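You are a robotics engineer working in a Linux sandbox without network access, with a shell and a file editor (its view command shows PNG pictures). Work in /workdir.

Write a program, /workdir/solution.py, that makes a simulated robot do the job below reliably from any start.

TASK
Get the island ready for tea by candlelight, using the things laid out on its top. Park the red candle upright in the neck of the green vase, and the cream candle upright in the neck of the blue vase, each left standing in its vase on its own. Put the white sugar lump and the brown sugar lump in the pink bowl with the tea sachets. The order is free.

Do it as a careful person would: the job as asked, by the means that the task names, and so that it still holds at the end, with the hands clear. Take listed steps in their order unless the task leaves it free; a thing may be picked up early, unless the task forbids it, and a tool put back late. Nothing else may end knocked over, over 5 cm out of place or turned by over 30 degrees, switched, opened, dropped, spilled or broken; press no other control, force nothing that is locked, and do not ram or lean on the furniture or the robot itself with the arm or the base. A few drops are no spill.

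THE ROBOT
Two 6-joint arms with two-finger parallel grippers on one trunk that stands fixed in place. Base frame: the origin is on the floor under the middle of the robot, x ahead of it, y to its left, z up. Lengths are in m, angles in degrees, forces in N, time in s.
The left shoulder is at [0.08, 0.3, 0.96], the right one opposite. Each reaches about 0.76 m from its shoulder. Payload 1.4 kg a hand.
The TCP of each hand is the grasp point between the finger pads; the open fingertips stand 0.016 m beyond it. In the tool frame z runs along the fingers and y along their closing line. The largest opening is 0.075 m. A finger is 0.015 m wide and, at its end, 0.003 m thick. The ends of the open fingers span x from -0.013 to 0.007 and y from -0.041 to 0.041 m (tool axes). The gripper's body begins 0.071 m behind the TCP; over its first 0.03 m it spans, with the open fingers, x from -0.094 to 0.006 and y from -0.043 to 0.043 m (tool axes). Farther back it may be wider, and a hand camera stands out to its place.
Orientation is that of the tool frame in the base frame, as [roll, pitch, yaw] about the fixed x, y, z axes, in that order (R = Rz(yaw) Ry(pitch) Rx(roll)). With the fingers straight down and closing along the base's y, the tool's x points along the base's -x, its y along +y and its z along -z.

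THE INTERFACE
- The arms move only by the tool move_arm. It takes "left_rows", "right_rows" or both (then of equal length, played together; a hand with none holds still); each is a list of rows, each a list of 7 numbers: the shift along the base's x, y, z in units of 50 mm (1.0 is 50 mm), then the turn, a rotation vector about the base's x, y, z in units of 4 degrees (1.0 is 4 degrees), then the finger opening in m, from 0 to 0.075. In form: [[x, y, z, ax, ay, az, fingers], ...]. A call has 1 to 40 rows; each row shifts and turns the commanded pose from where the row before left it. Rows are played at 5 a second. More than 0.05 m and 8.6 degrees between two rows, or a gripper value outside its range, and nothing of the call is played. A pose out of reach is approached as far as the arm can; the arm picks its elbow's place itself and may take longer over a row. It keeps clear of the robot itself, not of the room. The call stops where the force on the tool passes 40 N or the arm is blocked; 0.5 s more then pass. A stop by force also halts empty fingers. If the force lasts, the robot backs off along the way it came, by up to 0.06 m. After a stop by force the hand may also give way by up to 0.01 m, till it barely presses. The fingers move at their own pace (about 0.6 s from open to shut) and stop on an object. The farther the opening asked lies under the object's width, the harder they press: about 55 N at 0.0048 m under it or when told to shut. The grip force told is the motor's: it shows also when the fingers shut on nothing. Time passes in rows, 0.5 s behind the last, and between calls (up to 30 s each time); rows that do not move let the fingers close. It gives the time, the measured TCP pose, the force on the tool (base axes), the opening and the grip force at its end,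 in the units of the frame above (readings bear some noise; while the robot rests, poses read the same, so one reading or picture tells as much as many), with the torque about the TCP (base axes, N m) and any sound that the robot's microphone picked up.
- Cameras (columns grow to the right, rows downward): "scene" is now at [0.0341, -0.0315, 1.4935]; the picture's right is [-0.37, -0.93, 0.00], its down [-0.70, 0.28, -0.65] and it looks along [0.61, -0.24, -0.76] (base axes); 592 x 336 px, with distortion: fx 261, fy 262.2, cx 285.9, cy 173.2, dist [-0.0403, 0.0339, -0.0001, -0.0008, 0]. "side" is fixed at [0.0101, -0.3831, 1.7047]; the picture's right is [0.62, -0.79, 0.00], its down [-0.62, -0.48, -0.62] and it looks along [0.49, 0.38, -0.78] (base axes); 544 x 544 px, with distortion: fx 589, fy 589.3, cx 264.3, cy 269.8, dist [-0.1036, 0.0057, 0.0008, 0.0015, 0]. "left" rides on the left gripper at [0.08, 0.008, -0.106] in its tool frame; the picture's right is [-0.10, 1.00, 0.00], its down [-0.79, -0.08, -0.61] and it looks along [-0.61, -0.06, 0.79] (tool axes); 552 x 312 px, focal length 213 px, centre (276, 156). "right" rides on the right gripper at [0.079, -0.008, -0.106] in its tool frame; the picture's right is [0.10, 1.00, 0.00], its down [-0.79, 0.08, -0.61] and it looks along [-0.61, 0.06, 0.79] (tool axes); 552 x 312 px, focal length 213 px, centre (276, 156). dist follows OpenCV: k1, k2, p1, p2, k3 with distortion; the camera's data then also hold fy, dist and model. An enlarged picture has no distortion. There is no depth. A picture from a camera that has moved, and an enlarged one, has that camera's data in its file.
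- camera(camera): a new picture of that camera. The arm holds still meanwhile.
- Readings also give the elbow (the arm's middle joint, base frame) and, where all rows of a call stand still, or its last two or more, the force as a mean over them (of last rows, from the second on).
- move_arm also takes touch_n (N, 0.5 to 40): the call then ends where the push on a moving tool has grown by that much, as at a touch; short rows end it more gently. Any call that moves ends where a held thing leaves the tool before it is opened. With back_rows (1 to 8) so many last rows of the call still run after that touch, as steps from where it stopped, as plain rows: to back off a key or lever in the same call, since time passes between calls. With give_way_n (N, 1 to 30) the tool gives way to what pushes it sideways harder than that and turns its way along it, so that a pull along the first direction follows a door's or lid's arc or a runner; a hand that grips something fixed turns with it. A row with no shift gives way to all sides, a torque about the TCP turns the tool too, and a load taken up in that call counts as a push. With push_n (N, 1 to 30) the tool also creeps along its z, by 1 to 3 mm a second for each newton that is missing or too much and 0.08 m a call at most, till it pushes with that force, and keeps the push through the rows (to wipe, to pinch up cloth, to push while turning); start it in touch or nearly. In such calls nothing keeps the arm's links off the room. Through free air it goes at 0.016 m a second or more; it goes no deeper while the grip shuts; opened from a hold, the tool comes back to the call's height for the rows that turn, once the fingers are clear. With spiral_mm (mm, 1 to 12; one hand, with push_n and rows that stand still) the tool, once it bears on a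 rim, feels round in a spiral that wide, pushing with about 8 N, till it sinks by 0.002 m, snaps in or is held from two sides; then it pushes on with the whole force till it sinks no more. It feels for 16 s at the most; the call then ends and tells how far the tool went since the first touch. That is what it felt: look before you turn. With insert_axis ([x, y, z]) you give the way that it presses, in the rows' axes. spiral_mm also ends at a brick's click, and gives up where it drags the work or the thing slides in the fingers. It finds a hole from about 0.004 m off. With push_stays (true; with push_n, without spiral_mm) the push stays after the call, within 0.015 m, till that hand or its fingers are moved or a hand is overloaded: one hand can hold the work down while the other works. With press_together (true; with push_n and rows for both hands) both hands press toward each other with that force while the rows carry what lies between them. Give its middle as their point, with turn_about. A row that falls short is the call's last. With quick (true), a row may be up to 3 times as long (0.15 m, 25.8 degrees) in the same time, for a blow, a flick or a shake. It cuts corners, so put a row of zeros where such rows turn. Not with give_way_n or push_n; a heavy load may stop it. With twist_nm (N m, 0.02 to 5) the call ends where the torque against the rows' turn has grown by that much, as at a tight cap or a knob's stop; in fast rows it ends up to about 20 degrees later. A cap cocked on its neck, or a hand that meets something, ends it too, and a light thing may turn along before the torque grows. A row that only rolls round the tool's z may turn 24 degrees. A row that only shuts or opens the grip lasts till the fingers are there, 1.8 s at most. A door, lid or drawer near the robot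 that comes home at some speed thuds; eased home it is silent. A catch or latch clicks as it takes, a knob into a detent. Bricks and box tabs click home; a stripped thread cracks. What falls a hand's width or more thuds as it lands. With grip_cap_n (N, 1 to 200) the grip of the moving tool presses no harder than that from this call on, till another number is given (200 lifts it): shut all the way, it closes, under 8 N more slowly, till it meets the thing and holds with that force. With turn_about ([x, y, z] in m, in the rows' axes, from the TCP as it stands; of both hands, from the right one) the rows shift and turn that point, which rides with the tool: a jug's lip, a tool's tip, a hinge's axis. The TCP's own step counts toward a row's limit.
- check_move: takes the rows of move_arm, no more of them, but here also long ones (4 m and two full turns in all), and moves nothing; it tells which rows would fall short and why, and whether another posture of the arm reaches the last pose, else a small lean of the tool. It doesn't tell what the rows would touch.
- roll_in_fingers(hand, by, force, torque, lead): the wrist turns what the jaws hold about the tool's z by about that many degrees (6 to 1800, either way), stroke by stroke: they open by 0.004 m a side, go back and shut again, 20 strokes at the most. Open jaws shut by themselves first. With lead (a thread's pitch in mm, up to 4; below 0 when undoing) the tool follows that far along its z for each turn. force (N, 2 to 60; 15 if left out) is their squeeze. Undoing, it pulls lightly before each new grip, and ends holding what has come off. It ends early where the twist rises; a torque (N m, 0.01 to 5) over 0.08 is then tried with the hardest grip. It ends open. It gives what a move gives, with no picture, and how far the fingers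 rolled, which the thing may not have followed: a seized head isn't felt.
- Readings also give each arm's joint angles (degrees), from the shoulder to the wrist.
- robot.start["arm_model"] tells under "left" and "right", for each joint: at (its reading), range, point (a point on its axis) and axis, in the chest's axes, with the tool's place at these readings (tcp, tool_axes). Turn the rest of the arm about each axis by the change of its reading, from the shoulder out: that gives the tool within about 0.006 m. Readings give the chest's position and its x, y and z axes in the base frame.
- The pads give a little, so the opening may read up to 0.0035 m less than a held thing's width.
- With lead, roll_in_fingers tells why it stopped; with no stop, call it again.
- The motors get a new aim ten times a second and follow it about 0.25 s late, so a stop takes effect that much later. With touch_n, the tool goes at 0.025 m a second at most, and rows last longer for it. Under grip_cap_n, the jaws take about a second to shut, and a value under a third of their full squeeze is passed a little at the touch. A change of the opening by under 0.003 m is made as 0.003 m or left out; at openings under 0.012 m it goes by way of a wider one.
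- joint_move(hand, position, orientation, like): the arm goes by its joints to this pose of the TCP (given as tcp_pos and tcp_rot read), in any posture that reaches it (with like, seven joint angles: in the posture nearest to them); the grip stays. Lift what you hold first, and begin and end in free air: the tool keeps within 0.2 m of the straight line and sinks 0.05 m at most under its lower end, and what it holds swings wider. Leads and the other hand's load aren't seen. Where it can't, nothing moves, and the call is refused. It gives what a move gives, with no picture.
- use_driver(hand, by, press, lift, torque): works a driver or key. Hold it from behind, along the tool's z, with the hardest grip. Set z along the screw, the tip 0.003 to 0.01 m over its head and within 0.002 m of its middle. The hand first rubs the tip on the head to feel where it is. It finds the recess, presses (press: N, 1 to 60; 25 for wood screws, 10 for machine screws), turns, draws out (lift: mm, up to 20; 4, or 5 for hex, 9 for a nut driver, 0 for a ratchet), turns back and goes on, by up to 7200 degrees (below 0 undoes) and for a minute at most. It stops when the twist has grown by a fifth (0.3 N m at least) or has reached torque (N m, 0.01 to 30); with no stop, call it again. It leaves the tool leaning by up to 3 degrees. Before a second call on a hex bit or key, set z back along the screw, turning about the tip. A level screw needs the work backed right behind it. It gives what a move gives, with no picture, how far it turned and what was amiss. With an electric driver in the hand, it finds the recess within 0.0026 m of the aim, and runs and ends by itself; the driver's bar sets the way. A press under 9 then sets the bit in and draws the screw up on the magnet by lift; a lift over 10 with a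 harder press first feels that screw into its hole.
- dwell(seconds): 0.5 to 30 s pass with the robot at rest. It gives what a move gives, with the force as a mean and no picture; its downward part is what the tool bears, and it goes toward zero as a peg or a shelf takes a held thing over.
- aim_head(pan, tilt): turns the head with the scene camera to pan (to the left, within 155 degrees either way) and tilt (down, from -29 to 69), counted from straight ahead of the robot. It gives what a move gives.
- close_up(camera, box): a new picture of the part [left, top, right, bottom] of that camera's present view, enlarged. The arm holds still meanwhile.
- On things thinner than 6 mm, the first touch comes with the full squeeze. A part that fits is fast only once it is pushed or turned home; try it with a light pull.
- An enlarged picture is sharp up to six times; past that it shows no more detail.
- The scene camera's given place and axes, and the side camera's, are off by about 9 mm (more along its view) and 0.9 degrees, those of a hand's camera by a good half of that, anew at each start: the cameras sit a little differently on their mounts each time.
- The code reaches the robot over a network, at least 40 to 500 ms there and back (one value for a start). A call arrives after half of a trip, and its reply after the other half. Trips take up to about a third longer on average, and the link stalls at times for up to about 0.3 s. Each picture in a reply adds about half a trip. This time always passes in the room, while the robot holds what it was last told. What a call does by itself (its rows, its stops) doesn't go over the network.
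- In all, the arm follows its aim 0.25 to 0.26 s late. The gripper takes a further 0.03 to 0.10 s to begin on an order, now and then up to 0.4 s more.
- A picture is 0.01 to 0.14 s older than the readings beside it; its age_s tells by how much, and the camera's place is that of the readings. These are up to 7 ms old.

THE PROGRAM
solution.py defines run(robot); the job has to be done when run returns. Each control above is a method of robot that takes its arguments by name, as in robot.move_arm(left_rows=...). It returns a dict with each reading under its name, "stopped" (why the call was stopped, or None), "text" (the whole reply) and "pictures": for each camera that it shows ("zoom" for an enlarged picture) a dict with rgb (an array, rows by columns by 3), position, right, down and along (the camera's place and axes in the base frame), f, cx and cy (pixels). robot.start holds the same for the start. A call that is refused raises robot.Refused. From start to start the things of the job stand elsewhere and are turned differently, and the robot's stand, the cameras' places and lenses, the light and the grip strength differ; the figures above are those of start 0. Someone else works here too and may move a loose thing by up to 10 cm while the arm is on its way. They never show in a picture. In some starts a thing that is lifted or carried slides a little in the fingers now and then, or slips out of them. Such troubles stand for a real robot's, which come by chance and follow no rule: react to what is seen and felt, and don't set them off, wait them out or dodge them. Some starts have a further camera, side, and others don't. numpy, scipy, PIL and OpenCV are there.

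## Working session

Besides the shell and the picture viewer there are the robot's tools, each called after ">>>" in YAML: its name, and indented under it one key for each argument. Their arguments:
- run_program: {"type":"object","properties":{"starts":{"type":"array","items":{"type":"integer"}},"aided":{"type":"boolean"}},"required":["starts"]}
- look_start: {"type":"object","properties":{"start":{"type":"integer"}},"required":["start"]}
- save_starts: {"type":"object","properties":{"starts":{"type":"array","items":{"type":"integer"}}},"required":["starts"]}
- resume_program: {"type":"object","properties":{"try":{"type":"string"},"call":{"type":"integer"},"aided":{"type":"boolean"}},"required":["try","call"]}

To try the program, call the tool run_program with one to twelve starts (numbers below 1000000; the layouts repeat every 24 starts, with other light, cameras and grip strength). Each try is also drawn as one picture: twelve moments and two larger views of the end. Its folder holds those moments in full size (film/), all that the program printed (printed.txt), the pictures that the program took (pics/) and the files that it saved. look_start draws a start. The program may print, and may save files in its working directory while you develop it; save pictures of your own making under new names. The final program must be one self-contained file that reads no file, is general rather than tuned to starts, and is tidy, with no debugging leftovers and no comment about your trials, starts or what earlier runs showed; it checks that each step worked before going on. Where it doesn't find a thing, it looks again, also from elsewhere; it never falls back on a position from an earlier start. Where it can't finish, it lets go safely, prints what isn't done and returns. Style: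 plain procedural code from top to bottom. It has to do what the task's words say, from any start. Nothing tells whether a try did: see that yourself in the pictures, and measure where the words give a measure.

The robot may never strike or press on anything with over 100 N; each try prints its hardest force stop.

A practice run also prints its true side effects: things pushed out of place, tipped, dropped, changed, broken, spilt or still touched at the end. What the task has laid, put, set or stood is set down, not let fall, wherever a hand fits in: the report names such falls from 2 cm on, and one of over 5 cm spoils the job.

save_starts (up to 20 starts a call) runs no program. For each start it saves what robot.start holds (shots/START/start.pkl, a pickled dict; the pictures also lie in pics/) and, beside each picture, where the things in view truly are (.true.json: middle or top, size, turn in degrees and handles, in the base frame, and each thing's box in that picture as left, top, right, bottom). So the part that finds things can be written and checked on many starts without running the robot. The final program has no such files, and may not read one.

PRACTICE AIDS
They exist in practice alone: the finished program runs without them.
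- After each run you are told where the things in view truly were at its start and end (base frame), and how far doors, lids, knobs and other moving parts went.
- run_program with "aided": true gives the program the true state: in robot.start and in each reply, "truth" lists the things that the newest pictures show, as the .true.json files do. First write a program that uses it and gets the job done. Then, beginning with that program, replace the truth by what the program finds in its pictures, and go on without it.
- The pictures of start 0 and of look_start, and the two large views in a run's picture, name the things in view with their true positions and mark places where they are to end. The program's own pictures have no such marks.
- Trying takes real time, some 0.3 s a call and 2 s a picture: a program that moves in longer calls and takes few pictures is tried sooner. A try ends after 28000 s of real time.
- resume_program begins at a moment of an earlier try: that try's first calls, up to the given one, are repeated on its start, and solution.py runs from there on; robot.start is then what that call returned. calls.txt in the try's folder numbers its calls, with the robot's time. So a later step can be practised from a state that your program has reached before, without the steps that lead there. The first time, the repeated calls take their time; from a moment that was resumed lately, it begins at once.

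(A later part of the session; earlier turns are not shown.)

```bash
cd /workdir; sed -n 520,1050p main.py
```

```text
    flats = [project(w, view, p + piece @ R.T, x).astype(np.float32) for piece in pieces]
    hulls = [cv2.convexHull(flat, returnPoints=False)[:, 0] for flat in flats]
    parts, shown = [], []
    for k, (piece, flat, first) in enumerate(zip(pieces, flats, hulls)):
        second, depth = np.roll(first, -1), (p + piece @ R.T - eye) @ axes[:, 2]
        lengths = np.linalg.norm(flat[second] - flat[first], axis=1) + 1e-6
        passed = np.r_[0, np.cumsum(lengths)]
        steps = np.linspace(0, passed[-1], int(np.clip(passed[-1] / 3, 40, 3000)), endpoint=False)
        edge = np.searchsorted(passed, steps, "right") - 1
        i, j, share = first[edge], second[edge], (steps - passed[edge]) / lengths[edge]
        pixels = flat[i] + (flat[j] - flat[i]) * share[:, None]
        normals = (flat[j] - flat[i])[:, ::-1] * [1, -1] / lengths[edge, None]
        normals *= np.sign(((pixels - flat[first].mean(0)) * normals).sum(1))[:, None]
        shown.append((np.minimum(depth[i], depth[j]) > 0.02) & in_view(view, pixels))
        keep = np.flatnonzero(shown[-1])[::1 + shown[-1].sum() // 220]
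        for m in range(len(pieces)):
            if m != k:
                keep = [n for n in keep if cv2.pointPolygonTest(flats[m][hulls[m]], pixels[n].tolist(), True) < -1]
        share = share * depth[i] / np.maximum(share * depth[i] + (1 - share) * depth[j], 1e-6)
        parts.append([a[keep] for a in (piece[i] + (piece[j] - piece[i]) * share[:, None], pixels, normals)])
    return *(np.concatenate(a) for a in zip(*parts)), np.concatenate(shown).mean()


def hidden(w, eye, P, things, arms):
    """Which of the points P are hidden from an eye by the named things or by the arms, given as {hand: joints}."""
    distance = np.linalg.norm(eye - P, axis=-1, keepdims=True)
    toward = (eye - P) / distance
    ray = P[..., None, :] + toward[..., None, :] * np.minimum(np.arange(0.008, 0.45, 0.011), distance)[..., None]
    covered = np.zeros(toward.shape[:-1], bool)
    for name in things:
        covered |= (gap_to(w, name, ray) < 0.001).any(-1)
    for hand, q in arms.items():
        centres, radii = arm_balls(hand, q, w.width[hand])
        arm = chain(hand, q)
        centres, radii = np.vstack([centres, np.linspace(arm.root, arm.elbow, 5)]), np.r_[radii, [0.055] * 5]
        offset = centres - P[..., None, :]
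        along = np.clip((offset * toward[..., None, :]).sum(-1), 0, distance)
        aside = np.linalg.norm(offset - along[..., None] * toward[..., None, :], axis=-1)
        covered |= (aside < 1.1 * radii + 0.003).any(-1)
    return covered


def visible_outline(w, view, name, x):
    """The part of the outline that nothing known is in front of, and its share of the whole."""
    local, pixels, normals, share = outline(w, view, name, x)
    keep = np.ones(len(local), bool)
    if kind(name) == "fingers":
        keep &= local[:, 2] > -0.011
    elif keep.any():
        p, R = thing_pose(w, name, x)
        others = [other for other in w.turned if other != name and (kind(name), kind(other)) != ("bowl", "lump")]
        arms = {hand: joints(w, hand, x) for hand in HANDS if hand != view.camera}
        keep &= (likeness(sample(view.tones, pixels[:, None])[:, 0], "black") < 0.8) | (view.camera == "scene")
        keep[keep] = ~hidden(w, camera_pose(w, view, x)[0], p + local[keep] @ R.T, others, arms)
    return local[keep], pixels[keep], normals[keep], share * keep.sum() / max(len(keep), 1)


def blends_in(w, view, name):
    """Whether a pale thing may show by its edges alone: against the room's walls, or in the shade of a hand."""
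    if colour_of(name) == "white":
        return view.camera != "scene"
    return colour_of(name) == "cream" and place_of(w, name)[2] > TABLE + 0.025


def edginess(view, pixels, normals, gap):
    step = sample(view.tones, pixels + gap * normals) - sample(view.tones, pixels - gap * normals)
    return ramp(np.linalg.norm(step * [1, 1, 0.35], axis=-1), 0.03, 0.09)


def best_shift(w, view, name, pixels, normals, reach):
    """The shift of an outline at which its inside looks most like the thing and its outside least, and how much so."""
    like = likeness(view.tones, colour_of(name))
    best, step = np.zeros(2), max(1.0, reach / 16)
    for span, step in ((reach, step), (step, step / 3)):
        axis, gap = np.arange(-span, span + step / 2, step), max(2.5, step)
        shifts = best + np.stack(np.meshgrid(axis, axis), -1).reshape(-1, 2)
        moved = shifts[:, None] + pixels
        contrast = sample(like, moved - gap * normals) - sample(like, moved + gap * normals)
        if blends_in(w, view, name):
            contrast = (contrast + edginess(view, moved, normals, gap)) / 2
        scores = (contrast * in_view(view, moved)).mean(-1)
        best = shifts[np.argmax(scores - 0.03 * (np.linalg.norm(shifts, axis=1) / reach) ** 2)]
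    return best, scores.max()


def find_edges(w, view, name, pixels, normals, reach):
    """Seek the thing's edge along each normal: its offset, and its sharpness, which is 0 where there is none."""
    offsets = np.arange(-reach - 4, reach + 4.1, 0.5)
    track = pixels[:, None] + offsets[:, None] * normals[:, None]
    tones = sample(view.tones, track)
    total = np.cumsum(likeness(tones, colour_of(name)), 1)
    drop = np.clip((2 * total[:, 8:-8] - total[:, :-16] - total[:, 16:]) / 8, 0.45 * blends_in(w, view, name), 1)
    slope = np.linalg.norm((tones[:, 9:-7] - tones[:, 7:-9]) * [1, 1, 0.35], axis=-1)
    own_finger = (likeness(tones[:, 16:], "black") > 0.6) & (kind(name) != "fingers")
    strength = drop ** 2 * slope * in_view(view, track[:, 8:-8]) * ~own_finger
    rows, peak = np.arange(len(pixels)), strength.argmax(1)
    near = np.clip(peak[:, None] + np.arange(-2, 3), 0, strength.shape[1] - 1)
    weights = strength[rows[:, None], near] ** 2 + 1e-12
    found = (drop[rows, peak] > 0.25) & (strength[rows, peak] > 0.003) & (slope[rows, peak] > 0.02)
    return (offsets[8:-8][near] * weights).sum(1) / weights.sum(1), slope[rows, peak] * found


def agreement(w, view, name, pixels, normals):
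    """The share of an outline that has the thing's colour inside and not outside; a glaze mirrors near its edge."""
    if not len(pixels):
        return 0.0
    scale = pixels_per_mm(w, view, name)
    depths = 1.5 + scale * np.array([0.3, 1, 3, 6] if kind(name) in ("vase", "bowl") else [0.3, 1])
    inner = sample(view.tones, pixels[:, None] - depths[:, None] * normals[:, None])
    outer = sample(view.tones, (pixels + (2 + 0.8 * scale) * normals)[:, None])[:, 0]
    agrees = likeness(inner, colour_of(name)).max(1) - likeness(outer, colour_of(name)) > 0.3
    if blends_in(w, view, name):
        agrees |= edginess(view, pixels[:, None], normals[:, None], 1.5)[:, 0] > 0.5
    return agrees.sum() / max((agrees | (likeness(outer, "black") < 0.6) | (kind(name) == "fingers")).sum(), 12)


def pixel_slopes(w, view, name, local, x):
    """Pixels of points on a thing, and their derivatives by the state."""
    states = x + 1e-5 * np.vstack([np.zeros(len(x)), np.eye(len(x))])
    p, R = thing_pose(w, name, states)
    pixels = project(w, view, p[:, None] + local @ inverse(R), states)
    return pixels[0], np.moveaxis(pixels[1:] - pixels[0], 0, -1) / 1e-5


def pixels_per_mm(w, view, name):
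    return 0.001 * view.f / np.linalg.norm(place_of(w, name) - camera_pose(w, view)[0])


def fuse(w, x, marks):
    """One step of an iterated Kalman update from marks: (derivatives, misfits, their covariance)."""
    information, pull = np.zeros_like(w.cov), np.zeros_like(x)
    for slopes, misfit, noise in marks:
        weighted = np.linalg.solve(noise, slopes).T
        information += weighted @ slopes
        pull += weighted @ (misfit + slopes @ (x - w.x))
    cov = np.linalg.solve(np.eye(len(x)) + w.cov @ information, w.cov)
    return w.x + cov @ pull, (cov + cov.T) / 2


def match(w, view, names):
    """Fit the named things to a picture.  Gives the new state, its covariance and, for each thing
    that should be in sight, the share of its outline that was found."""
    x, cov, marks, sights, quality, reach = w.x, w.cov, [], [], {}, 4.0
    for name in names:
        local, pixels, normals, share = visible_outline(w, view, name, x)
        if len(local) < (12 if share > 0.15 else 50):
            continue
        quality[name] = 0.0
        sights.append(pixel_slopes(w, view, name, local, x)[1])
        slopes = sights[-1].mean(0)
        doubt = np.sqrt(np.linalg.eigvalsh(slopes @ cov @ slopes.T).max())
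        shift, score = best_shift(w, view, name, pixels, normals, min(3 * doubt + 3, 120))
        if score > 0.15:
            marks.append((slopes, shift + slopes @ (x - w.x), np.eye(2) * (1.5 + 0.1 * doubt) ** 2))
            x, cov = fuse(w, w.x, marks)
    for slopes in sights:
        reach = max(reach, 2 * np.sqrt(((slopes @ cov) * slopes).sum((1, 2)).max()))
    for reach in np.round(2 * np.geomspace(min(reach, 20), 3, 5)) / 2:
        marks = []
        for name in quality:
            local, pixels, normals, _ = visible_outline(w, view, name, x)
            if len(local) < 6:
                continue
            quality[name] = agreement(w, view, name, pixels, normals)
            offsets, sharpness = find_edges(w, view, name, pixels, normals, reach)
            found = sharpness > 0
            if found.sum() >= 6:
                normals, offsets = normals[found], offsets[found]
                slopes = np.einsum("ni,nij->nj", normals, pixel_slopes(w, view, name, local[found], x)[1])
                error = np.hypot(0.5, 0.25 * pixels_per_mm(w, view, name))
                outlying = (1 + (offsets / max(1.5 * error, reach / 2.5)) ** 2) ** 2
                own = 4 * (error ** 2 + (0.05 / sharpness[found]) ** 2) * outlying
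                marks.append((slopes, offsets, np.diag(own) + error ** 2 * (1 + 0.5 * normals @ normals.T)))
        x, cov = fuse(w, x, marks)
    return x, cov, quality


def observe(w, view, names, least=0.45):
    """Learn from the things that a picture shows as expected.  Gives those with their fit, and the missing ones."""
    names, missing = [name for name in names if name in w.turned or kind(name) == "fingers"], []
    while True:
        x, cov, quality = match(w, view, names)
        worst = min(quality, key=quality.get, default=None)
        if worst is None or quality[worst] >= least:
            w.x, w.cov = x, cov
            return quality, missing
        names.remove(worst)
        if visible_outline(w, view, worst, w.x)[3] > 0.45:
            missing.append(worst)


# ---------------------------------------------------------------- keeping clear

def minimise(w, cost, low, high, count=300, rounds=8, first=()):
    """An evolutionary search for the numbers between low and high that cost least: gives them and their cost."""
    low, high = np.array(low, float), np.array(high, float)
    trials = np.vstack([*first, w.random.uniform(low, high, (4 * count, len(low)))])
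    costs = cost(trials)
    for step in np.geomspace(0.1, 0.01, rounds):
        best = np.argsort(costs)[:count // 15]
        parents = trials[w.random.choice(best, count)]
        steps = step * w.random.choice([0.3, 1], (count, 1)) * (high - low) * w.random.normal(size=parents.shape)
        children = np.clip(parents + steps, low, high)
        trials, costs = np.vstack([trials[best], children]), np.r_[costs[best], cost(children)]
    return trials[costs.argmin()], costs.min()


def shortfall(have, need):
    """A cost that is 0 where there is all that is needed, and 1 where there is nothing."""
    return (np.maximum(need - have, 0) / need) ** 2


def strain(w, hand, q):
    """The cost of being near a joint's limit or the end of the arm's reach."""
    read, bend = q - joint_error(w, hand), q[..., 2] - ELBOW_BEND
    spare_reach = (1 - np.cos(np.maximum(bend, 0)) + np.minimum(bend, 0)) * UPPER_ARM * FOREARM / (UPPER_ARM + FOREARM)
    spare_turn = np.minimum(read - LOWEST, HIGHEST - read).min(-1)
    return np.maximum(shortfall(spare_turn, 8 * DEG), shortfall(spare_reach, 0.01))


def things_gap(w, P, skip=()):
    """Distance from points to the robot's trunk and the things that stand about."""
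    gap = np.hypot(P[..., 0], P[..., 1]) - 0.13
    for name in w.turned:
        if name not in skip and w.holder[name] is None:
            gap = np.minimum(gap, gap_to(w, name, P))
    return gap


def arm_gap(w, hand, P, q=None):
    """Distance from points to an arm, as it stands or at joint angles q."""
    arm = chain(hand, joints(w, hand) if q is None else q)
    palm = arm.p + arm.R @ [-0.04, 0, -0.075]
    bones = [(arm.root, arm.elbow, 0.08), (arm.elbow, arm.wrist, 0.07), (arm.wrist, arm.knuckle, 0.08),
             (arm.knuckle, palm, 0.07), (palm, arm.p, 0.05), (palm, arm.p + arm.R @ LENS[hand], 0.04)]
    return np.min([segment_gap(P, a, b) - radius for a, b, radius in bones], 0)


def load_balls(name, p, R):
    balls = LOAD_BALLS[kind(name)]
    return p[..., None, :] + balls[:, :3] @ inverse(R), balls[:, 3]


def clearance(w, hand, q):
    """How far an arm at joint angles q, with what it holds, stays from the table, the things and the other arm.
    While a vase or the bowl is unaccounted for, it could stand anywhere on the table."""
    centres, radii = arm_balls(hand, q, w.width[hand])
    load = load_of(w, hand)
    if load:
        arm = chain(hand, q)
        more = load_balls(load, *compose((arm.p, arm.R), own_pose(w, load)))
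        centres, radii = np.concatenate([centres, more[0]], -2), np.r_[radii, more[1]]
    gap = np.minimum(things_gap(w, centres), np.minimum(centres[..., 2] - TABLE, arm_gap(w, OTHER[hand], centres)))
    if any(name not in w.turned for name in GOALS.values()):
        gap = np.minimum(gap, column_gap(0.4 - centres[..., 0], centres[..., 2] - TABLE - VASE_RIM))
    return (gap - radii).min(-1)


def route(w, hand, goal, margin):
    """A smooth path of joint angles that keeps a margin where its ends allow, and a load low over the table."""
    start, load = joints(w, hand), load_of(w, hand)
    ends, strained = clearance(w, hand, np.array([start, goal])), strain(w, hand, np.array([start, goal])).max()
    span = min(1.0, 0.25 + abs(goal - start).max())

    def paths(bends, count):
        t = (1 - np.cos(np.linspace(0, np.pi, count)[:, None])) / 2
        return start + t * (goal - start) + np.sin(np.pi * t * [1, 2, 3]) / [1, 2, 4] @ bends.reshape(-1, 3, 6)

    def lack(q):
        steps = np.linalg.norm(np.diff(q, axis=1, prepend=q[:, :1]) * [0.5, 0.45, 0.4, 0.25, 0.2, 0.1], axis=-1)
        gone = np.cumsum(steps, 1)
        need = np.minimum(margin, np.minimum(ends[0] + 0.2 * gone, ends[1] + 0.2 * (gone[:, -1:] - gone)))
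        return (need - clearance(w, hand, q)) / np.maximum(need, 0.01), steps

    def cost(bends):
        q = paths(bends, 30)
        short, steps = lack(q)
        short = np.maximum(short, 0) ** 2 + np.maximum(strain(w, hand, q) - strained, 0)
        toll = 0.3 + 10 * short
        if load:
            arm = chain(hand, q)
            at = arm.p + arm.R @ own_pose(w, load)[0]
            toll += 2.5 * (at[..., 2] - TABLE) + 0.7 * shortfall(room_at(w, at), 0.07)
        return 3 * short.max(1) + (toll * steps).sum(1) + 2 * steps.max(1)

    best = np.zeros(18)
    if not load and lack(paths(best, 60))[0].max() < 0.05:
        return paths(best, 60)[0]
    for count, width in ((90, 0.4), (150, 0.8), (300, 0.8)):
        best = minimise(w, cost, [-width * span] * 18, [width * span] * 18, count, 10, [best])[0]
        q = paths(best, 90)
        if lack(q)[0].max() < 0.45 and strain(w, hand, q).max() < max(1, strained + 0.1):
            return q[0]
    raise Setback(f"the {hand} arm finds no free way")


# ---------------------------------------------------------------- moving

def play(w, hand, aims):
    """Lead the arm's aim through some joint readings and let it come to rest; tells why it was stopped, if it was."""
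    aims = np.vstack([w.aim[hand], aims, aims[-1], aims[-1]])
    arm = chain(hand, aims)
    turns = Rotation.from_matrix(arm.R[1:] @ inverse(arm.R[:-1])).as_rotvec()
    rows = np.c_[np.diff(arm.p, axis=0) / 0.05, turns / (4 * DEG), np.full(len(turns), w.grip[hand])]
    for part in np.array_split(np.arange(len(rows)), (len(rows) + 39) // 40):
        reply = w.robot.move_arm(**{hand + "_rows": rows[part].tolist()})
        take_readings(w, reply)
        w.aim[hand] = w.read[hand] if reply["stopped"] else aims[part[-1] + 1]
        load = load_of(w, hand)
        if load and w.width[hand] < 0.006:
            lose(w, load)
            raise Setback(f"the {load} has slipped out of the fingers")
        if reply["stopped"]:
            break
    return reply["stopped"]


def follow(w, hand, path, pace, lead=0.0):
    """Move along a path of true joint angles that begins where the arm is, starting and ending gently.
    The soft joints trail their aim, which is to end with the given lead on them."""
    leads = np.linspace(w.aim[hand] - w.read[hand], lead + np.zeros(6), len(path))
    path = path - joint_error(w, hand) + leads
    path[1:] = np.clip(path[1:], LOWEST - 2 * DEG, HIGHEST + 2 * DEG)
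    arm = chain(hand, path)
    turned = Rotation.from_matrix(arm.R[1:] @ inverse(arm.R[:-1])).magnitude()
    effort = np.max([np.linalg.norm(np.diff(arm.p, axis=0), axis=1) / 0.035, turned / (7 * DEG),
                     abs(np.diff(path, axis=0)).max(1) / (6 * DEG)], 0)
    effort = np.r_[0, np.cumsum(effort + 1e-9)]
    t = np.linspace(0, 1, int(1.5 * effort[-1] / pace) + 2)[1:]
    aims = np.stack([np.interp(t * t * (3 - 2 * t) * effort[-1], effort, joint) for joint in path.T], -1)
    stopped = play(w, hand, aims)
    if stopped:
        raise Setback(f"the {hand} arm was {stopped}")


def travel(w, hand, goal, margin=0.04):
    w.trail = []
    if abs(goal - joints(w, hand)).max() > 1.5 * DEG:
        follow(w, hand, route(w, hand, goal, margin), 0.6 if load_of(w, hand) else 1.0)


def park(w, hand):
    if abs(PARKED[hand] - joints(w, hand)).max() > 10 * DEG and not load_of(w, hand):
        travel(w, hand, PARKED[hand])


def glide(w, hand, p, R):
    """Move the tool slowly along a straight line to a true pose."""
    (now_p, now_R), t = tool_pose(w, hand), np.linspace(0, 1, 12)[:, None]
    path = solve(hand, now_p + t * (p - now_p), spin(t * Rotation.from_matrix(R @ now_R.T).as_rotvec()) @ now_R)
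    if strain(w, hand, path[-1]) > 2.5:
        raise Setback(f"the {hand} arm cannot reach that far")
    pace = 0.2 if np.linalg.norm(p - now_p) < 0.04 else 0.35
    follow(w, hand, path, pace, np.clip(w.aim[hand] - w.read[hand], -2.5 * DEG, 2.5 * DEG))


def set_fingers(w, hand, width):
    """Open or shut the fingers.  A stop by force may halt them on their way; then they are told again."""
    w.grip[hand] = width
    for _ in range(3):
        if not play(w, hand, np.tile(w.aim[hand], (3, 1))):
            return


def viewpoint(w, hand, spot, distance, wish, aim=(0, -0.35, 1)):
    """Joint angles at which a hand's camera has a free view of a spot; wish(q, eye) is a further cost."""
    def cost(q):
        arm = chain(hand, q)
        eye = arm.p + arm.R @ LENS[hand]
        sight = apply(inverse(arm.R @ LENS_AXES[hand]), spot - eye)
        way = spot + np.linspace(0.2, 1, 12)[:, None] * (eye - spot)[:, None]
        blocked = shortfall(np.minimum(things_gap(w, way), arm_gap(w, OTHER[hand], way) + 0.02).min(1), 0.015)
        off_aim, off_range = 1 - unit(sight) @ unit(np.array(aim)), np.log(np.linalg.norm(sight, axis=1) / distance)
        return (10 * off_aim + 0.5 * off_range ** 2 + 8 * shortfall(clearance(w, hand, q), 0.07)
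                + strain(w, hand, q) + 0.1 * blocked + wish(q, eye))

    q = minimise(w, cost, LOWEST, HIGHEST, rounds=12)[0]
    if clearance(w, hand, q) < 0.04:
        raise Setback(f"the {hand} hand finds no place to look from")
    return q


# ---------------------------------------------------------------- finding things

MIDDLE = {"vase": 0.07, "bowl": 0.06, "candle": 0.01, "lump": 0.007}
SILHOUETTE = {"vase": 0.0095, "bowl": 0.015, "candle": 0.0033, "lump": 0.00035}
BOWL_GRID = np.stack(np.meshgrid(*[np.linspace(-0.11, 0.11, 221)] * 2, [SACHET_TOP], indexing="ij"), -1)[:, :, 0]
LOOKALIKE_TURNS = {"vase": [0], "bowl": [0], "candle": [0, np.pi], "lump": [0, 30 * DEG, 60 * DEG]}


def candidates(w, view, name):
    """Blobs that have a thing's colour and about its size, the likeliest first: their place and yaw."""
    mask = (likeness(view.tones, colour_of(name)) > 0.5) & ~silhouettes(w, view)
    _, labels, stats, middles = cv2.connectedComponentsWithStats(mask.astype(np.uint8))
    height, (eye, axes) = TABLE + MIDDLE[kind(name)], camera_pose(w, view)
    spots = unproject(w, view, middles, height)
    pixel_areas = ((spots - eye) @ axes[:, 2]) ** 3 / np.linalg.norm(spots - eye, axis=1) / view.f ** 2
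    misfits = abs(np.log(stats[:, cv2.CC_STAT_AREA] * pixel_areas / SILHOUETTE[kind(name)]))
    likely = (misfits < 1.2) & (spots[:, 0] > 0.25) & (np.hypot(spots[:, 0], spots[:, 1]) < 1.15)
    if kind(name) in THICKNESS:
        likely &= (room_at(w, spots) > 0) & (things_gap(w, spots) > -0.002)
    blobs = []
    misfits += 4 * np.linalg.norm(spots - w.last_seen.get(name, work_middle(w)), axis=1)
    for k in sorted(np.flatnonzero(likely[1:]) + 1, key=lambda k: misfits[k]):
        patch = unproject(w, view, np.argwhere(labels == k)[:, ::-1], height)[:, :2]
        longest = np.linalg.svd(patch - patch.mean(0), full_matrices=False)[2][0]
        blobs.append((spots[k], np.arctan2(longest[1], longest[0])))
    return blobs


def find_in(w, view, name):
    """Take a close look at each candidate in a picture, till the thing's outline fits one of them."""
    for spot, yaw in candidates(w, view, name)[:4]:
        believe_on_table(w, name, spot, yaw, 0.2, 20 * DEG if kind(name) == "lump" else 5 * DEG)
        slopes = pixel_slopes(w, view, name, np.zeros((1, 3)), w.x)[1][0]
        doubt = (4 if kind(name) == "lump" else 15) * pixels_per_mm(w, view, name)
        w.x, w.cov = fuse(w, w.x, [(slopes, np.zeros(2), doubt ** 2 * np.eye(2))])
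        close, fits = take_picture(w, view.camera, points_of(w, name), 12), []
        for extra in LOOKALIKE_TURNS[kind(name)]:
            w.turned[name] = turn(2, yaw + extra)
            x, cov, quality = match(w, close, [name])
            fits.append((quality.get(name, 0), x, cov, w.turned[name]))
        best = max(fits, key=lambda fit: fit[0])
        if best[0] > 0.68:
            w.x, w.cov, w.turned[name] = best[1:]
            return True
        forget(w, name)
    return False


def square(middle, half):
    return np.array([(middle[0] + dx, middle[1] + dy, TABLE + dz)
                     for dx in (-half, half) for dy in (-half, half) for dz in (0, 0.05)])


def search_pictures(w, name):
    """Pictures in which a lost thing may show: from the head first, then from the hands."""
    if name in w.last_seen:
        yield take_picture(w, "scene", square(w.last_seen[name], 0.13))
    for hand in HANDS:
        park(w, hand)
    yield take_picture(w, "scene")
    middle = w.last_seen.get(name, work_middle(w))
    tiles = [np.array([x, y, TABLE]) for x in (0.44, 0.68) for y in np.arange(-0.6, 0.61, 0.24)]
    tiles.sort(key=lambda tile: np.linalg.norm(tile - middle))
    for tile in tiles:
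        if w.room is None or room_at(w, square(tile, 0.08)).max() > 0:
            yield take_picture(w, "scene", square(tile, 0.13))
    for tile in tiles[:5]:
        hand = "left" if tile[1] > 0 else "right"
        if not load_of(w, hand):
            overhead = viewpoint(w, hand, tile, 0.35, lambda q, eye: 0.5 * np.linalg.norm((eye - tile)[:, :2], axis=1))
            travel(w, hand, overhead)
            yield look(w, hand)
            park(w, hand)


def along_sight(P, eye, height):
    return P + (P - eye) * (height - P[..., 2:]) / (P - eye)[..., 2:]


def bowl_contents(w, camera):
    """The tones seen through the bowl's mouth, laid out on the grid over the sachets, and the camera's place."""
    view, middle = look(w, camera, points_of(w, "pink bowl")), place_of(w, "pink bowl")
    eye, arms = camera_pose(w, view)[0], {hand: joints(w, hand) for hand in HANDS if hand != camera}
    mouth = along_sight(middle + BOWL_GRID, eye, TABLE + BOWL_RIM)
    pixels = project(w, view, mouth)
    free = (np.linalg.norm((mouth - middle)[..., :2], axis=-1) < BOWL_RADIUS - 0.003) & in_view(view, pixels)
    free[free] = ~hidden(w, eye, mouth[free], [], arms)
    return np.where(free[..., None], sample(view.tones, pixels), np.nan), eye


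def patch_in_bowl(w, name, camera, allowed, width):
    """Take a patch of a lump's colour in the allowed part of the bowl for that lump, if it is so many mm wide."""
    tones, eye = bowl_contents(w, camera)
    mask = ((likeness(tones, colour_of(name)) > 0.5) & allowed).astype(np.uint8)
    mask = cv2.morphologyEx(mask, cv2.MORPH_OPEN, np.ones((width, width)))
    _, labels, stats, _ = cv2.connectedComponentsWithStats(mask)
    areas = stats[1:, cv2.CC_STAT_AREA]
    if areas.max(initial=0) >= 30:
        spot = place_of(w, "pink bowl") + BOWL_GRID[labels == 1 + areas.argmax()].mean(0)
        believe(w, name, along_sight(spot, eye, spot[2] + RESTING["lump"]), np.eye(3), [0.005] * 3 + [0] * 3)
    return name in w.turned


def find_in_bowl(w, name):
    """Whether a lump has appeared in the bowl.  Behind the near wall, only a hand's camera can see it."""
    was_there = ~(likeness(w.bowl_before, colour_of(name)) < 0.3)
    if patch_in_bowl(w, name, "scene", cv2.dilate(was_there.astype(np.uint8), np.ones((5, 5))) == 0, 3):
        return True
    middle = place_of(w, "pink bowl") + SACHET_TOP * UP
    hand = min(HANDS, key=lambda hand: np.linalg.norm(middle - shoulder(hand)) + 10 * bool(load_of(w, hand)))
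    travel(w, hand, viewpoint(w, hand, middle, 0.28, lambda q, eye: 3 * (1 - unit(eye - middle)[:, 2])), 0.06)
    return patch_in_bowl(w, name, hand, np.linalg.norm(BOWL_GRID[..., :2], axis=-1) < 0.068, 6)


def find_in_vase(w, name):
    """Whether a candle stands upright on the floor of its vase."""
    neck = place_of(w, GOALS[name]) + NECK * UP
    for lean in [np.zeros(3), *(7 * DEG * heading(np.arange(4) * np.pi / 2))]:
        R = spin(lean) @ turn(1, -np.pi / 2)
        believe(w, name, neck + 0.007 * np.cross(lean, UP) / (7 * DEG) + (VASE_FLOOR - CANDLE_FOOT - NECK) * UP, R,
                [0.004, 0.004, 0.003, 3 * DEG, 3 * DEG, 0])
        view = take_picture(w, "scene", np.vstack([points_of(w, name), points_of(w, GOALS[name])]), 12)
        if name in observe(w, view, [GOALS[name], name], 0.55)[0]:
            p, R = thing_pose(w, name)
            in_mouth = sample(view.tones, project(w, view, p + np.array([[0.055], [0.06]]) * R[:, 0]))
            upright = R[2, 0] > np.cos(15 * DEG) and np.linalg.norm(p - neck) < 0.018
            if upright and likeness(in_mouth, colour_of(name)).max() > 0.5:
                return True
    forget(w, name)
    return False


def find_at_goal(w, name):
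    if GOALS.get(name) in w.turned and (find_in_bowl if kind(name) == "lump" else find_in_vase)(w, name):
        w.placed.add(name)
    return name in w.placed


def find(w, name):
    """Seek a thing all over the table, and at its goal if it has been near there."""
    w.sought.add(name)
    goal = GOALS.get(name)
    if name in w.last_seen and goal in w.turned and np.linalg.norm((w.last_seen[name] - place_of(w, goal))[:2]) < 0.15:
        for hand in HANDS:
            park(w, hand)
        if find_at_goal(w, name):
            return
    found = any(find_in(w, view, name) for view in search_pictures(w, name))
    if found and name == "pink bowl" and w.bowl_before is None:
```

```bash
cd /workdir; sed -n 1050,1600p main.py
```

```text
    if found and name == "pink bowl" and w.bowl_before is None:
        w.bowl_before = bowl_contents(w, "scene")[0]


def look(w, camera, points=None):
    """Take a picture and learn from all that it shows.  The view tells what was seen and what was missed."""
    view = take_picture(w, camera, points)
    names = [name for name in THINGS if kind(name) != "lump" or not (w.holder.get(name) or name in w.placed)]
    view.seen, view.missed = observe(w, view, names)
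    return view


def survey(w):
    """Take the hands away, turn the head to the things, map the table and find them all."""
    for hand in HANDS:
        p, R = tool_pose(w, hand)
        glide(w, hand, p + max(0, TABLE + 0.11 - p[2]) * UP, R)
        park(w, hand)
    aim_head(w, 0, 45)
    for name in THINGS[:2]:
        find(w, name)
    middle = work_middle(w)
    aim_head(w, np.arctan2(middle[1], middle[0]) / DEG, 45)
    for name in THINGS[:3]:
        if name not in w.turned:
            find(w, name)
    map_table(w)
    for name in THINGS[3:]:
        find(w, name)
    w.sought.clear()


def calibrate(w, hand):
    """Fit a hand's camera to its fingertips, then the arm's joints to views of the things from several postures."""
    spots = np.array([(x, y, TABLE) for x in np.arange(0.35, 0.7, 0.02) for y in np.arange(-0.6, 0.6, 0.02)])
    free = np.minimum(np.minimum(room_at(w, spots), things_gap(w, spots)), 0.1)
    spot = spots[np.argmax(free - 0.1 * np.linalg.norm(spots - shoulder(hand), axis=1))]
    travel(w, hand, viewpoint(w, hand, spot, 0.24, lambda q, eye: 0.1 * q[:, 5] ** 2, aim=(0, -0.08, 1)), 0.06)
    for width in (0.035, 0.055):
        set_fingers(w, hand, width)
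        observe(w, take_picture(w, hand, points_of(w, hand + " fingers"), 20), [hand + " fingers"])
    set_fingers(w, hand, OPEN)
    for wrist in ((0, 0), (25, 65), (-25, 0), (0, -65)):
        def wish(q, eye):
            return 0.4 * ((q[:, 4:] - np.array(wrist) * DEG * SIDE[hand]) ** 2).sum(1)
        travel(w, hand, viewpoint(w, hand, work_middle(w) + 0.03 * UP, 0.33, wish), 0.06)
        look(w, hand)
    park(w, hand)


def review(w):
    """Check with the head that the things are where they were, and give up those that are not.
    A candle that has been shifted along itself still fits most of its outline."""
    def amiss(name, view):
        lies = kind(name) == "candle" and name not in w.placed
        return name in view.missed or lies and view.seen.get(name, 1) < 0.75

    loose = [name for name in w.turned if w.holder[name] is None]
    view = look(w, "scene", np.vstack([points_of(w, name) for name in loose]) if loose else None)
    gone = [name for name in loose if amiss(name, view) and amiss(name, look(w, "scene", points_of(w, name)))]
    for name in gone:
        if name in w.turned:
            lose(w, name)
    if gone:
        raise Setback("the " + " and the ".join(gone) + " moved")


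# ---------------------------------------------------------------- planning
# A grip is the tool's pose in the frame of the thing that it holds.  Costs are 0 where there is room
# all round and about 1 at a touch or at a joint's limit.

AFFORDABLE = 0.6
RELEASE = 0.025
ROCKING = 0.016  # how far a tilted lump rocks sideways as it lands, in m a radian
SWINGS = [(sign * angle * DEG, 0) for angle in (8, 16, 28, 40, 52, 64, 76) for sign in (-1, 1)]
SLIDES = [(0, shift) for shift in (-0.075, -0.05, -0.025, 0.025, 0.05, 0.075)]
MOST_PICKS, MOST_DELIVERIES = 12, 4
NEAR_WICK = 0.068
HOVER = VASE_RIM + 0.025


def off_square(angle):
    return (angle + np.pi / 4) % (np.pi / 2) - np.pi / 4


def grips_of(name, sides, tilts, rolls, shifts):
    """Grips on a thing that lies on the table: from its sides, tilted, rolled and shifted along its x axis."""
    side, tilt, roll, shift = (a.ravel() for a in np.meshgrid(sides, tilts, rolls, shifts, indexing="ij"))
    R = turn(2, side * DEG) @ turn(0, roll * DEG) @ turn(1, (180 - tilt) * DEG)
    p = shift[:, None] * heading(0) - R @ PADS
    corners = np.array([(x, y, 0.016) for x in (-0.005, 0.006) for y in (-0.021, 0.021)])
    p[:, 2] = 0.002 - RESTING[kind(name)] - (R[:, 2] @ corners.T).min(1)
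    cost = 0.1 * (tilt / 45) ** 2 + 0.15 * (roll / 8) ** 2 + off_square(side * DEG) ** 2
    return SimpleNamespace(pose=(p, R), side=side, tilt=tilt, shift=shift, cost=cost)


def any_grips(name):
    if kind(name) == "lump":
        return grips_of(name, np.arange(0, 360, 15), np.arange(-30, 53, 4), [-8, 0, 8], [0])
    grips = grips_of(name, [0, 180], np.arange(-30, 51, 5), [-12, -6, 0, 6, 12], np.linspace(-NEAR_WICK, NEAR_WICK, 7))
    grips.cost += 3 * abs(grips.shift)
    return grips


def one_of(grips, k):
    return grips.pose[0][k], grips.pose[1][k]


def spread(w, name):
    """How wide the fingers open around a thing: less where it lies close to another."""
    centres, radii = load_balls(name, *thing_pose(w, name))
    return THICKNESS[kind(name)] + np.clip((things_gap(w, centres, [name]) - radii).min() - 0.002, 0.008, 0.024)


def steep(cost):
    return cost + 4 * np.maximum(cost - 0.4, 0)


def pose_cost(w, hand, pose, width, skip):
    """The cost of a tool pose.  Nudging a thing that is still to be moved never rules a pose out."""
    q = solve(hand, *pose)
    cost = np.array(strain(w, hand, q))
    near, loose = cost < 1, GOALS.keys() - w.placed
    centres, radii = arm_balls(hand, q[near], width)
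    finger = np.arange(len(radii)) < 2 * len(FINGER)
    gap = np.minimum(things_gap(w, centres, {*skip, *loose}), np.where(finger, 1, centres[..., 2] - TABLE))
    loose_gap = things_gap(w, centres, {*skip, *w.placed, *GOALS.values()})
    bump, nudge = shortfall(np.array([gap, loose_gap]) - radii, np.where(finger, 0.013, 0.025)).max(-1)
    cost += 1.0 * ~near + 0.02 * (q[..., 4:] ** 2).sum(-1)
    cost[near] = np.maximum(cost[near] + bump, 0.7 * np.tanh(nudge / 1.2))
    return cost


def above(pose, height):
    p, R = pose
    return p + height * unit(UP - R[..., 2]), R


def reach_cost(w, hand, name, tool):
    """The cost of coming down to a tool pose at which a thing is taken from the table or set on it."""
    width = spread(w, name)
    return np.max([pose_cost(w, hand, above(tool, height), width, [name]) for height in (0, 0.03, 0.06)], 0)


def candle_pose(w, vase, way, height):
    """A candle's pose with its foot at some height in a vase.  The way in is a bearing, a lean that
    is taken back on the way down, and the height at which it is let go."""
    bearing, lean, last = np.moveaxis(way, -1, 0)
    height = np.maximum(height, last)
    R = turn(2, bearing) @ turn(1, -np.pi / 2 - lean * ramp(height, 0.06, VASE_RIM))
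    pivot = np.maximum(height, NECK)
    return place_of(w, vase) + pivot[..., None] * UP - (CANDLE_FOOT + pivot - height)[..., None] * R[..., 0], R


def leaving(pose):
    p, R = pose
    return p - 0.055 * R[..., 2] + 0.02 * UP, R


def bearing_to(w, hand, name):
    toward = place_of(w, name) - shoulder(hand)
    return np.arctan2(toward[1], toward[0])


def plan_vase(w, hand, name, grip):
    """The best way into the vase for a candle in some grip, and its cost."""
    vase, bearing = GOALS[name], bearing_to(w, hand, GOALS[name])

    def cost(way):
        tools = [compose(candle_pose(w, vase, way, height), grip) for height in (HOVER, 0.13, 0.07, 0)]
        costs = [pose_cost(w, hand, tool, 0.02, [name]) for tool in tools]
        costs += [pose_cost(w, hand, tool, OPEN, [name]) for tool in (tools[-1], leaving(tools[-1]))]
        return np.max(costs, 0) + 0.05 * (way[:, 0] - bearing) ** 2 + 4 * way[:, 1] ** 2 + 25 * (way[:, 2] - VASE_FLOOR)

    return minimise(w, cost, [bearing - 1, 0, VASE_FLOOR], [bearing + 1, 13 * DEG, VASE_FLOOR + 0.012], 45, 4)


def bowl_pose(w, way, held_at, back=0.0):
    """The tool's pose that has a lump over a spot in the bowl, or some way back from there."""
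    bearing, pitch, roll = np.moveaxis(way[..., 3:], -1, 0)
    R = turn(2, bearing) @ turn(1, np.pi / 2 + pitch) @ turn(2, roll)
    return place_of(w, "pink bowl") + way[..., :3] - R @ held_at + back * unit(UP - 0.4 * heading(bearing)), R


def plan_bowl(w, hand, held_at):
    """The best way to set a lump down in the bowl, and what the arm's poses cost.
    The two lumps are to lie side by side on the sachets, as near to the middle as the arm reaches."""
    bearing, low = bearing_to(w, hand, "pink bowl"), SACHET_TOP + 0.012
    lumps = [other for other in w.placed if kind(other) == "lump"]
    aside = heading(bearing + np.pi / 2)[:2]

    def arm_cost(way):
        poses = [bowl_pose(w, way, held_at, back) for back in (0, 0.025, 0.05)]
        return np.max([pose_cost(w, hand, pose, RELEASE, lumps) for pose in poses], 0)

    def cost(way):
        rests = way[:, :2] + ROCKING * way[:, 5:] * aside
        total = (steep(arm_cost(way)) + (np.linalg.norm(rests, axis=1) / 0.032) ** 2
                 + 0.5 * ((way[:, 2] - low) / 0.016) ** 4 + 0.4 * way[:, 5] ** 2)
        if not lumps:
            return total + shortfall(rests @ aside, 0.014)
        apart = way[:, :2] + (place_of(w, "pink bowl") - place_of(w, lumps[0]))[:2]
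        return total + shortfall(np.linalg.norm(apart, axis=1) - 0.016, 0.01)

    way = minimise(w, cost, [-0.048, -0.048, low, bearing - 0.6, 0, -0.8],
                   [0.048, 0.048, low + 0.016, bearing + 0.6, 1.2, 0.8], 300, 20)[0]
    return way, arm_cost(way[None])[0]


def final_grips(w, name):
    """For each hand that can bring a thing to its goal, the grips for that and what they cost."""
    found = {}
    for hand in HANDS:
        if kind(name) == "lump":
            grips = any_grips(name)
            way, goal_cost = plan_bowl(w, hand, PADS)
            good = np.full(len(grips.cost), goal_cost < 1.2 * AFFORDABLE)
            grips.cost += 0.5 * goal_cost + 0.2 * off_square(grips.tilt * DEG + way[4]) ** 2
        else:
            tilts = np.arange(-10, 26, 5)
            level = grips_of(name, [0], tilts, [0], [NEAR_WICK])
            grips = grips_of(name, [0], tilts, [-8, 0, 8], [NEAR_WICK])
            goal_costs = [plan_vase(w, hand, name, one_of(level, k))[1] for k in range(len(tilts))]
            good = np.interp(grips.tilt, tilts, goal_costs) < AFFORDABLE
            grips.cost += np.interp(grips.tilt, tilts, goal_costs)
        if good.any():
            found[hand] = SimpleNamespace(pose=one_of(grips, good), cost=grips.cost[good])
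    return found


def lying(name, spot):
    """The pose of a thing on the table at a spot: x, y and yaw."""
    return np.concatenate([spot[..., :2], 0 * spot[..., :1] + TABLE + RESTING[kind(name)]], -1), turn(2, spot[..., 2])


def plan_spot(w, hand, name, holds, finals):
    """The best spot to lay a thing down for one of the final grips, and its cost.
    The hand has to reach it in each of the grips that it holds the thing in meanwhile."""
    def cost_by(spot, measure):
        p, R = lying(name, spot)
        centres, radii = load_balls(name, p, R)
        free = np.minimum(room_at(w, centres) - 0.02, things_gap(w, centres, [name])) - radii
        onward = np.full(len(spot), 10.0)
        for other, grips in finals.items():
            best = np.argsort(grips.cost)[:4]
            tools = compose((p[:, None], R[:, None]), one_of(grips, best))
            onward = np.minimum(onward, (measure(other, tools) + grips.cost[best]).min(1))
        laying = np.max([measure(hand, compose((p, R), grip)) for grip in holds], 0)
        return 1.5 * shortfall(free.min(1), 0.045) + laying + onward

    low, high = [0.25, -0.7, -1.5 * np.pi], [0.75, 0.7, 1.5 * np.pi]
    spots = w.random.uniform(low, high, (20000, 3))
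    spots = spots[room_at(w, spots) > 0.03]
    rough = cost_by(spots, lambda which, tool: strain(w, which, solve(which, *tool)))
    return minimise(w, lambda spot: cost_by(spot, lambda which, tool: reach_cost(w, which, name, tool)),
                    low, high, 75, 6, [spots[np.argsort(rough)[:300]]])


def plan_pick(w, name):
    """The ways to take a thing, for its goal or else for a better spot: their cost, hand and grip."""
    finals, pose, plans = final_grips(w, name), thing_pose(w, name), []
    for hand, grips in finals.items():
        reach = reach_cost(w, hand, name, compose(pose, grips.pose))
        k = np.argmin(steep(reach) + grips.cost)
        if reach[k] < 1.3 * AFFORDABLE:
            plans.append((steep(reach[k]) + grips.cost[k], hand, one_of(grips, k)))
    if finals and not any(plan[0] < AFFORDABLE for plan in plans):
        grips = any_grips(name)
        for hand in HANDS:
            reach = reach_cost(w, hand, name, compose(pose, grips.pose))
            halves = grips.side < 180, grips.side >= 180
            for k in {np.argmin(steep(reach) + grips.cost + 100 * half) for half in halves}:
                if reach[k] < 1.3 * AFFORDABLE:
                    onward = plan_spot(w, hand, name, [one_of(grips, k)], finals)[1]
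                    plans.append((steep(reach[k]) + grips.cost[k] + onward + 0.4, hand, one_of(grips, k)))
    return plans


# ---------------------------------------------------------------- handling

def settle(w, hand, target, tolerance, lever=0.03, tries=5):
    """Bring the tool to the pose that target() gives, making up for the give and the friction of the joints."""
    w.trail.append((hand, *tool_pose(w, hand)))
    for _ in range(tries):
        (p, R), (now_p, now_R) = target(), tool_pose(w, hand)
        if np.linalg.norm(p - now_p) + lever * Rotation.from_matrix(R @ now_R.T).magnitude() < tolerance:
            return
        glide(w, hand, p, R)


def back_out(w):
    """Take a hand back along the way by which it has closed in on something."""
    while w.trail:
        glide(w, *w.trail.pop())


def held_grip(w, name):
    return reverse(own_pose(w, name))


def check_load(w, hand, name, watchers, changes):
    """See how a candle lies in the fingers, beginning from each of some changes: a swing and a slide."""
    views = [take_picture(w, camera, points_of(w, name), 25) for camera in (hand, *watchers)]
    (p, R), x, cov, fits = own_pose(w, name), w.x, w.cov, []
    for swing, slide in [(0, 0)] + changes:
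        w.x, w.cov = x.copy(), cov.copy()
        believe(w, name, PADS + turn(1, swing) @ (p + slide * R[:, 0] - PADS), turn(1, swing) @ R, [0.0005] * 6, hand)
        loosen_load(w, name)
        for view in views:
            observe(w, view, [name])
        fit = sum(agreement(w, view, name, *visible_outline(w, view, name, w.x)[1:3]) for view in views)
        fits.append((fit - 0.5 * abs(swing) - 0.15 * bool(slide), w.x, w.cov, w.turned[name]))
    w.x, w.cov, w.turned[name] = max(fits, key=lambda fit: fit[0])[1:]


def let_go(w, hand, name, width, retreat):
    """Release a thing and draw back.  Where the thing has come to rest is then still to be seen."""
    w.trail = [(hand, *retreat)]
    lose(w, name)
    w.sought.clear()
    set_fingers(w, hand, width)
    back_out(w)


def lifted(w, hand):
    """A pose over the tool's present one that keeps the hand and its load clear of the things around."""
    p, R = tool_pose(w, hand)
    places = p + 0.055 * UP + np.vstack([np.zeros(3), 0.02 * heading(np.arange(8) * np.pi / 4)])
    q = solve(hand, places, R)
    return places[np.argmin(shortfall(clearance(w, hand, q), 0.03) + strain(w, hand, q))], R


def pick(w, hand, name, grip):
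    def target(height):
        return lambda: above(compose(thing_pose(w, name), grip), height)

    w.picks[name] += 1
    set_fingers(w, hand, spread(w, name))
    travel(w, hand, solve(hand, *target(0.06)()))
    review(w)
    look(w, hand)
    for height in (0.025, 0.01, 0):
        points = np.vstack([points_of(w, name), points_of(w, hand + " fingers")])
        if not any(name in look(w, camera, points).seen for camera in (hand, "scene")):
            lose(w, name)
            raise Setback(f"the {name} is not where it was")
        if reach_cost(w, hand, name, target(0)()) > 1.7 * AFFORDABLE:
            raise Setback(f"the {name} needs another grip")
        settle(w, hand, target(height), 0.004 if height > 0.02 else 0.002)
    set_fingers(w, hand, 0.0)
    if abs(w.width[hand] - THICKNESS[kind(name)]) > 0.006:
        set_fingers(w, hand, spread(w, name))
        lose(w, name)
        raise Setback(f"the fingers missed the {name}")
    p = compose(reverse(tool_pose(w, hand)), thing_pose(w, name))[0] * [1, 0, 1]
    squared = grip[1].T @ turn(2, off_square(np.arctan2(grip[1][1, 1], grip[1][0, 1])))
    believe(w, name, p, squared, [0.002, 0.0005, 0.002, DEG, 2 * DEG, DEG], hand)
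    w.trail, w.deliveries = [(hand, *lifted(w, hand))], 0
    back_out(w)
    if kind(name) == "candle":
        check_load(w, hand, name, ["scene"], SLIDES)


def flat_grip(w, name):
    """The grip in which a held thing comes to lie flat: the table swings back a candle that has swung far."""
    p, R = held_grip(w, name)
    tilt = np.arctan2(-R[2, 0], -R[2, 2])
    flat = R @ turn(1, tilt - np.clip(tilt, -30 * DEG, 45 * DEG))
    return p + (R - flat) @ PADS, flat


def raised(name, grip, height):
    """A grip on a lying thing, raised by a height, or by more where the hand would meet the table."""
    p, R = grip
    lowest = RESTING[kind(name)] + p[2] + (HAND_CORNERS @ R[2]).min()
    return p + max(height, 0.001 - lowest) * UP, R


def set_down(w, hand, name):
    """Lay a held thing on the table, where it can be taken anew for its goal."""
    holds = [raised(name, grip(w, name), 0) for grip in (held_grip, flat_grip)]
    spot = plan_spot(w, hand, name, holds, final_grips(w, name) if GOALS[name] in w.turned else {})[0]

    def target(height, grip=flat_grip):
        return lambda: compose(lying(name, spot), raised(name, grip(w, name), height))

    travel(w, hand, solve(hand, *target(0.045, held_grip)()))
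    review(w)
    if kind(name) == "candle":
        check_load(w, hand, name, ["scene"], SWINGS)
    look(w, hand)
    settle(w, hand, target(0.01), 0.003, 0.1)
    look(w, "scene", points_of(w, name))
    settle(w, hand, target(-0.001), 0.003, tries=2)
    let_go(w, hand, name, spread(w, name), above(tool_pose(w, hand), 0.06))
    believe_on_table(w, name, spot, spot[2], 0.006, 4 * DEG)
    if name not in look(w, hand, points_of(w, name)).seen:
        lose(w, name)


def put_in_bowl(w, hand, name, way):
    def target(back):
        return lambda: bowl_pose(w, way, own_pose(w, name)[0], back)

    travel(w, hand, solve(hand, *target(0.05)()), 0.03)
    review(w)
    for back, tolerance in ((0.018, 0.004), (0, 0.0025)):
        if "pink bowl" not in look(w, hand).seen | look(w, "scene", points_of(w, "pink bowl")).seen:
            lose(w, "pink bowl")
            raise Setback("the pink bowl is not where it was")
        settle(w, hand, target(back), tolerance)
    let_go(w, hand, name, RELEASE, target(0.05)())


def stand_in_vase(w, hand, name, way):
    """Lower a candle into its vase, step by step under the eyes of the head and of the other hand."""
    vase, watcher = GOALS[name], OTHER[hand]

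    def target(height):
        return lambda: compose(candle_pose(w, vase, way, height), held_grip(w, name))

    def watch():
        points = np.vstack([points_of(w, name), points_of(w, vase)])
        seen = look(w, watcher, points).seen | look(w, "scene", points).seen
        if vase not in seen:
            lose(w, vase)
            raise Setback(f"the {vase} is not where it was")
        if name not in seen and points_of(w, name)[:, 2].min() > TABLE + VASE_RIM:
            raise Setback(f"the {name} cannot be seen over its vase")

    def from_the_side(q, eye):
        across = unit((eye - mouth) * [1, 1, 0]) @ unit((w.head.at - mouth) * [1, 1, 0])
        lowered = arm_gap(w, hand, chain(watcher, q).p, solve(hand, *target(0)()))
        return 0.5 * across ** 2 + 0.5 * unit(eye - mouth)[:, 2] ** 2 + 4 * shortfall(lowered, 0.12)

    travel(w, hand, solve(hand, *target(HOVER)()))
    review(w)
    mouth = place_of(w, vase) + (VASE_RIM + 0.02) * UP
    travel(w, watcher, viewpoint(w, watcher, mouth, 0.3, from_the_side, (0, -0.25, 1)), 0.06)
    look(w, watcher)
    check_load(w, hand, name, [watcher, "scene"], SWINGS)
    way, cost = plan_vase(w, hand, name, held_grip(w, name))
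    if cost > 1.4 * AFFORDABLE:
        raise Setback(f"the {name} has slid in the fingers")
    for height in (VASE_RIM + 0.012, 0.135, 0.09, 0.03, 0):
        watch()
        settle(w, hand, target(height), 0.004, 0.17)
    let_go(w, hand, name, OPEN, leaving(tool_pose(w, hand)))


def deliver(w, hand, name):
    """Bring a held thing to its goal, or else lay it down."""
    w.deliveries += 1
    if GOALS[name] in w.turned and w.deliveries <= MOST_DELIVERIES:
        if kind(name) == "lump":
            way, cost = plan_bowl(w, hand, own_pose(w, name)[0])
        else:
            way, cost = plan_vase(w, hand, name, held_grip(w, name))
        if cost < 1.4 * AFFORDABLE:
            return (put_in_bowl if kind(name) == "lump" else stand_in_vase)(w, hand, name, way)
    set_down(w, hand, name)


def fetch(w):
    """Pick up the thing that is easiest to bring nearer to its goal, lumps first; tells whether there was one."""
    review(w)
    plans = []
    for name, goal in GOALS.items():
        if name in w.turned and goal in w.turned and name not in w.placed and w.picks[name] < MOST_PICKS:
            later = 0.5 * (kind(name) == "candle")
            plans += [(cost + later, hand, name, grip) for cost, hand, grip in plan_pick(w, name)]
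        if any(plan[0] < 0.5 for plan in plans):
            break
    if plans:
        _, hand, name, grip = min(plans, key=lambda plan: plan[0])
        park(w, OTHER[hand])
        pick(w, hand, name, grip)
    return bool(plans)


def advance(w):
    """Take the next step of the job; tells whether there was one."""
    for name in THINGS:
        if name not in w.turned and name not in w.sought:
            persist(w, 3, find, name)
    for hand in HANDS:
        if load_of(w, hand):
            deliver(w, hand, load_of(w, hand))
            return True
    return fetch(w)


def clear_hand(w, hand):
    """Lay down what a hand still holds and take it away."""
    if load_of(w, hand):
        set_down(w, hand, load_of(w, hand))
    park(w, hand)


def persist(w, most, step, *details):
    """Repeat a step while it meets with a setback or tells that there is more to do, but not for ever."""
    for _ in range(most):
        try:
            back_out(w)
            if not step(w, *details):
                return
        except (Setback, w.robot.Refused) as setback:
            print("setback:", setback)


def run(robot):
    w = new_world(robot)
    persist(w, 4, survey)
    for hand in HANDS:
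        persist(w, 3, calibrate, hand)
    persist(w, 60, advance)
    for hand in HANDS:
        persist(w, 5, clear_hand, hand)
    for name, goal in GOALS.items():
        if name not in w.placed:
            print(f"not done: the {name} has not been seen in the {goal}")
```

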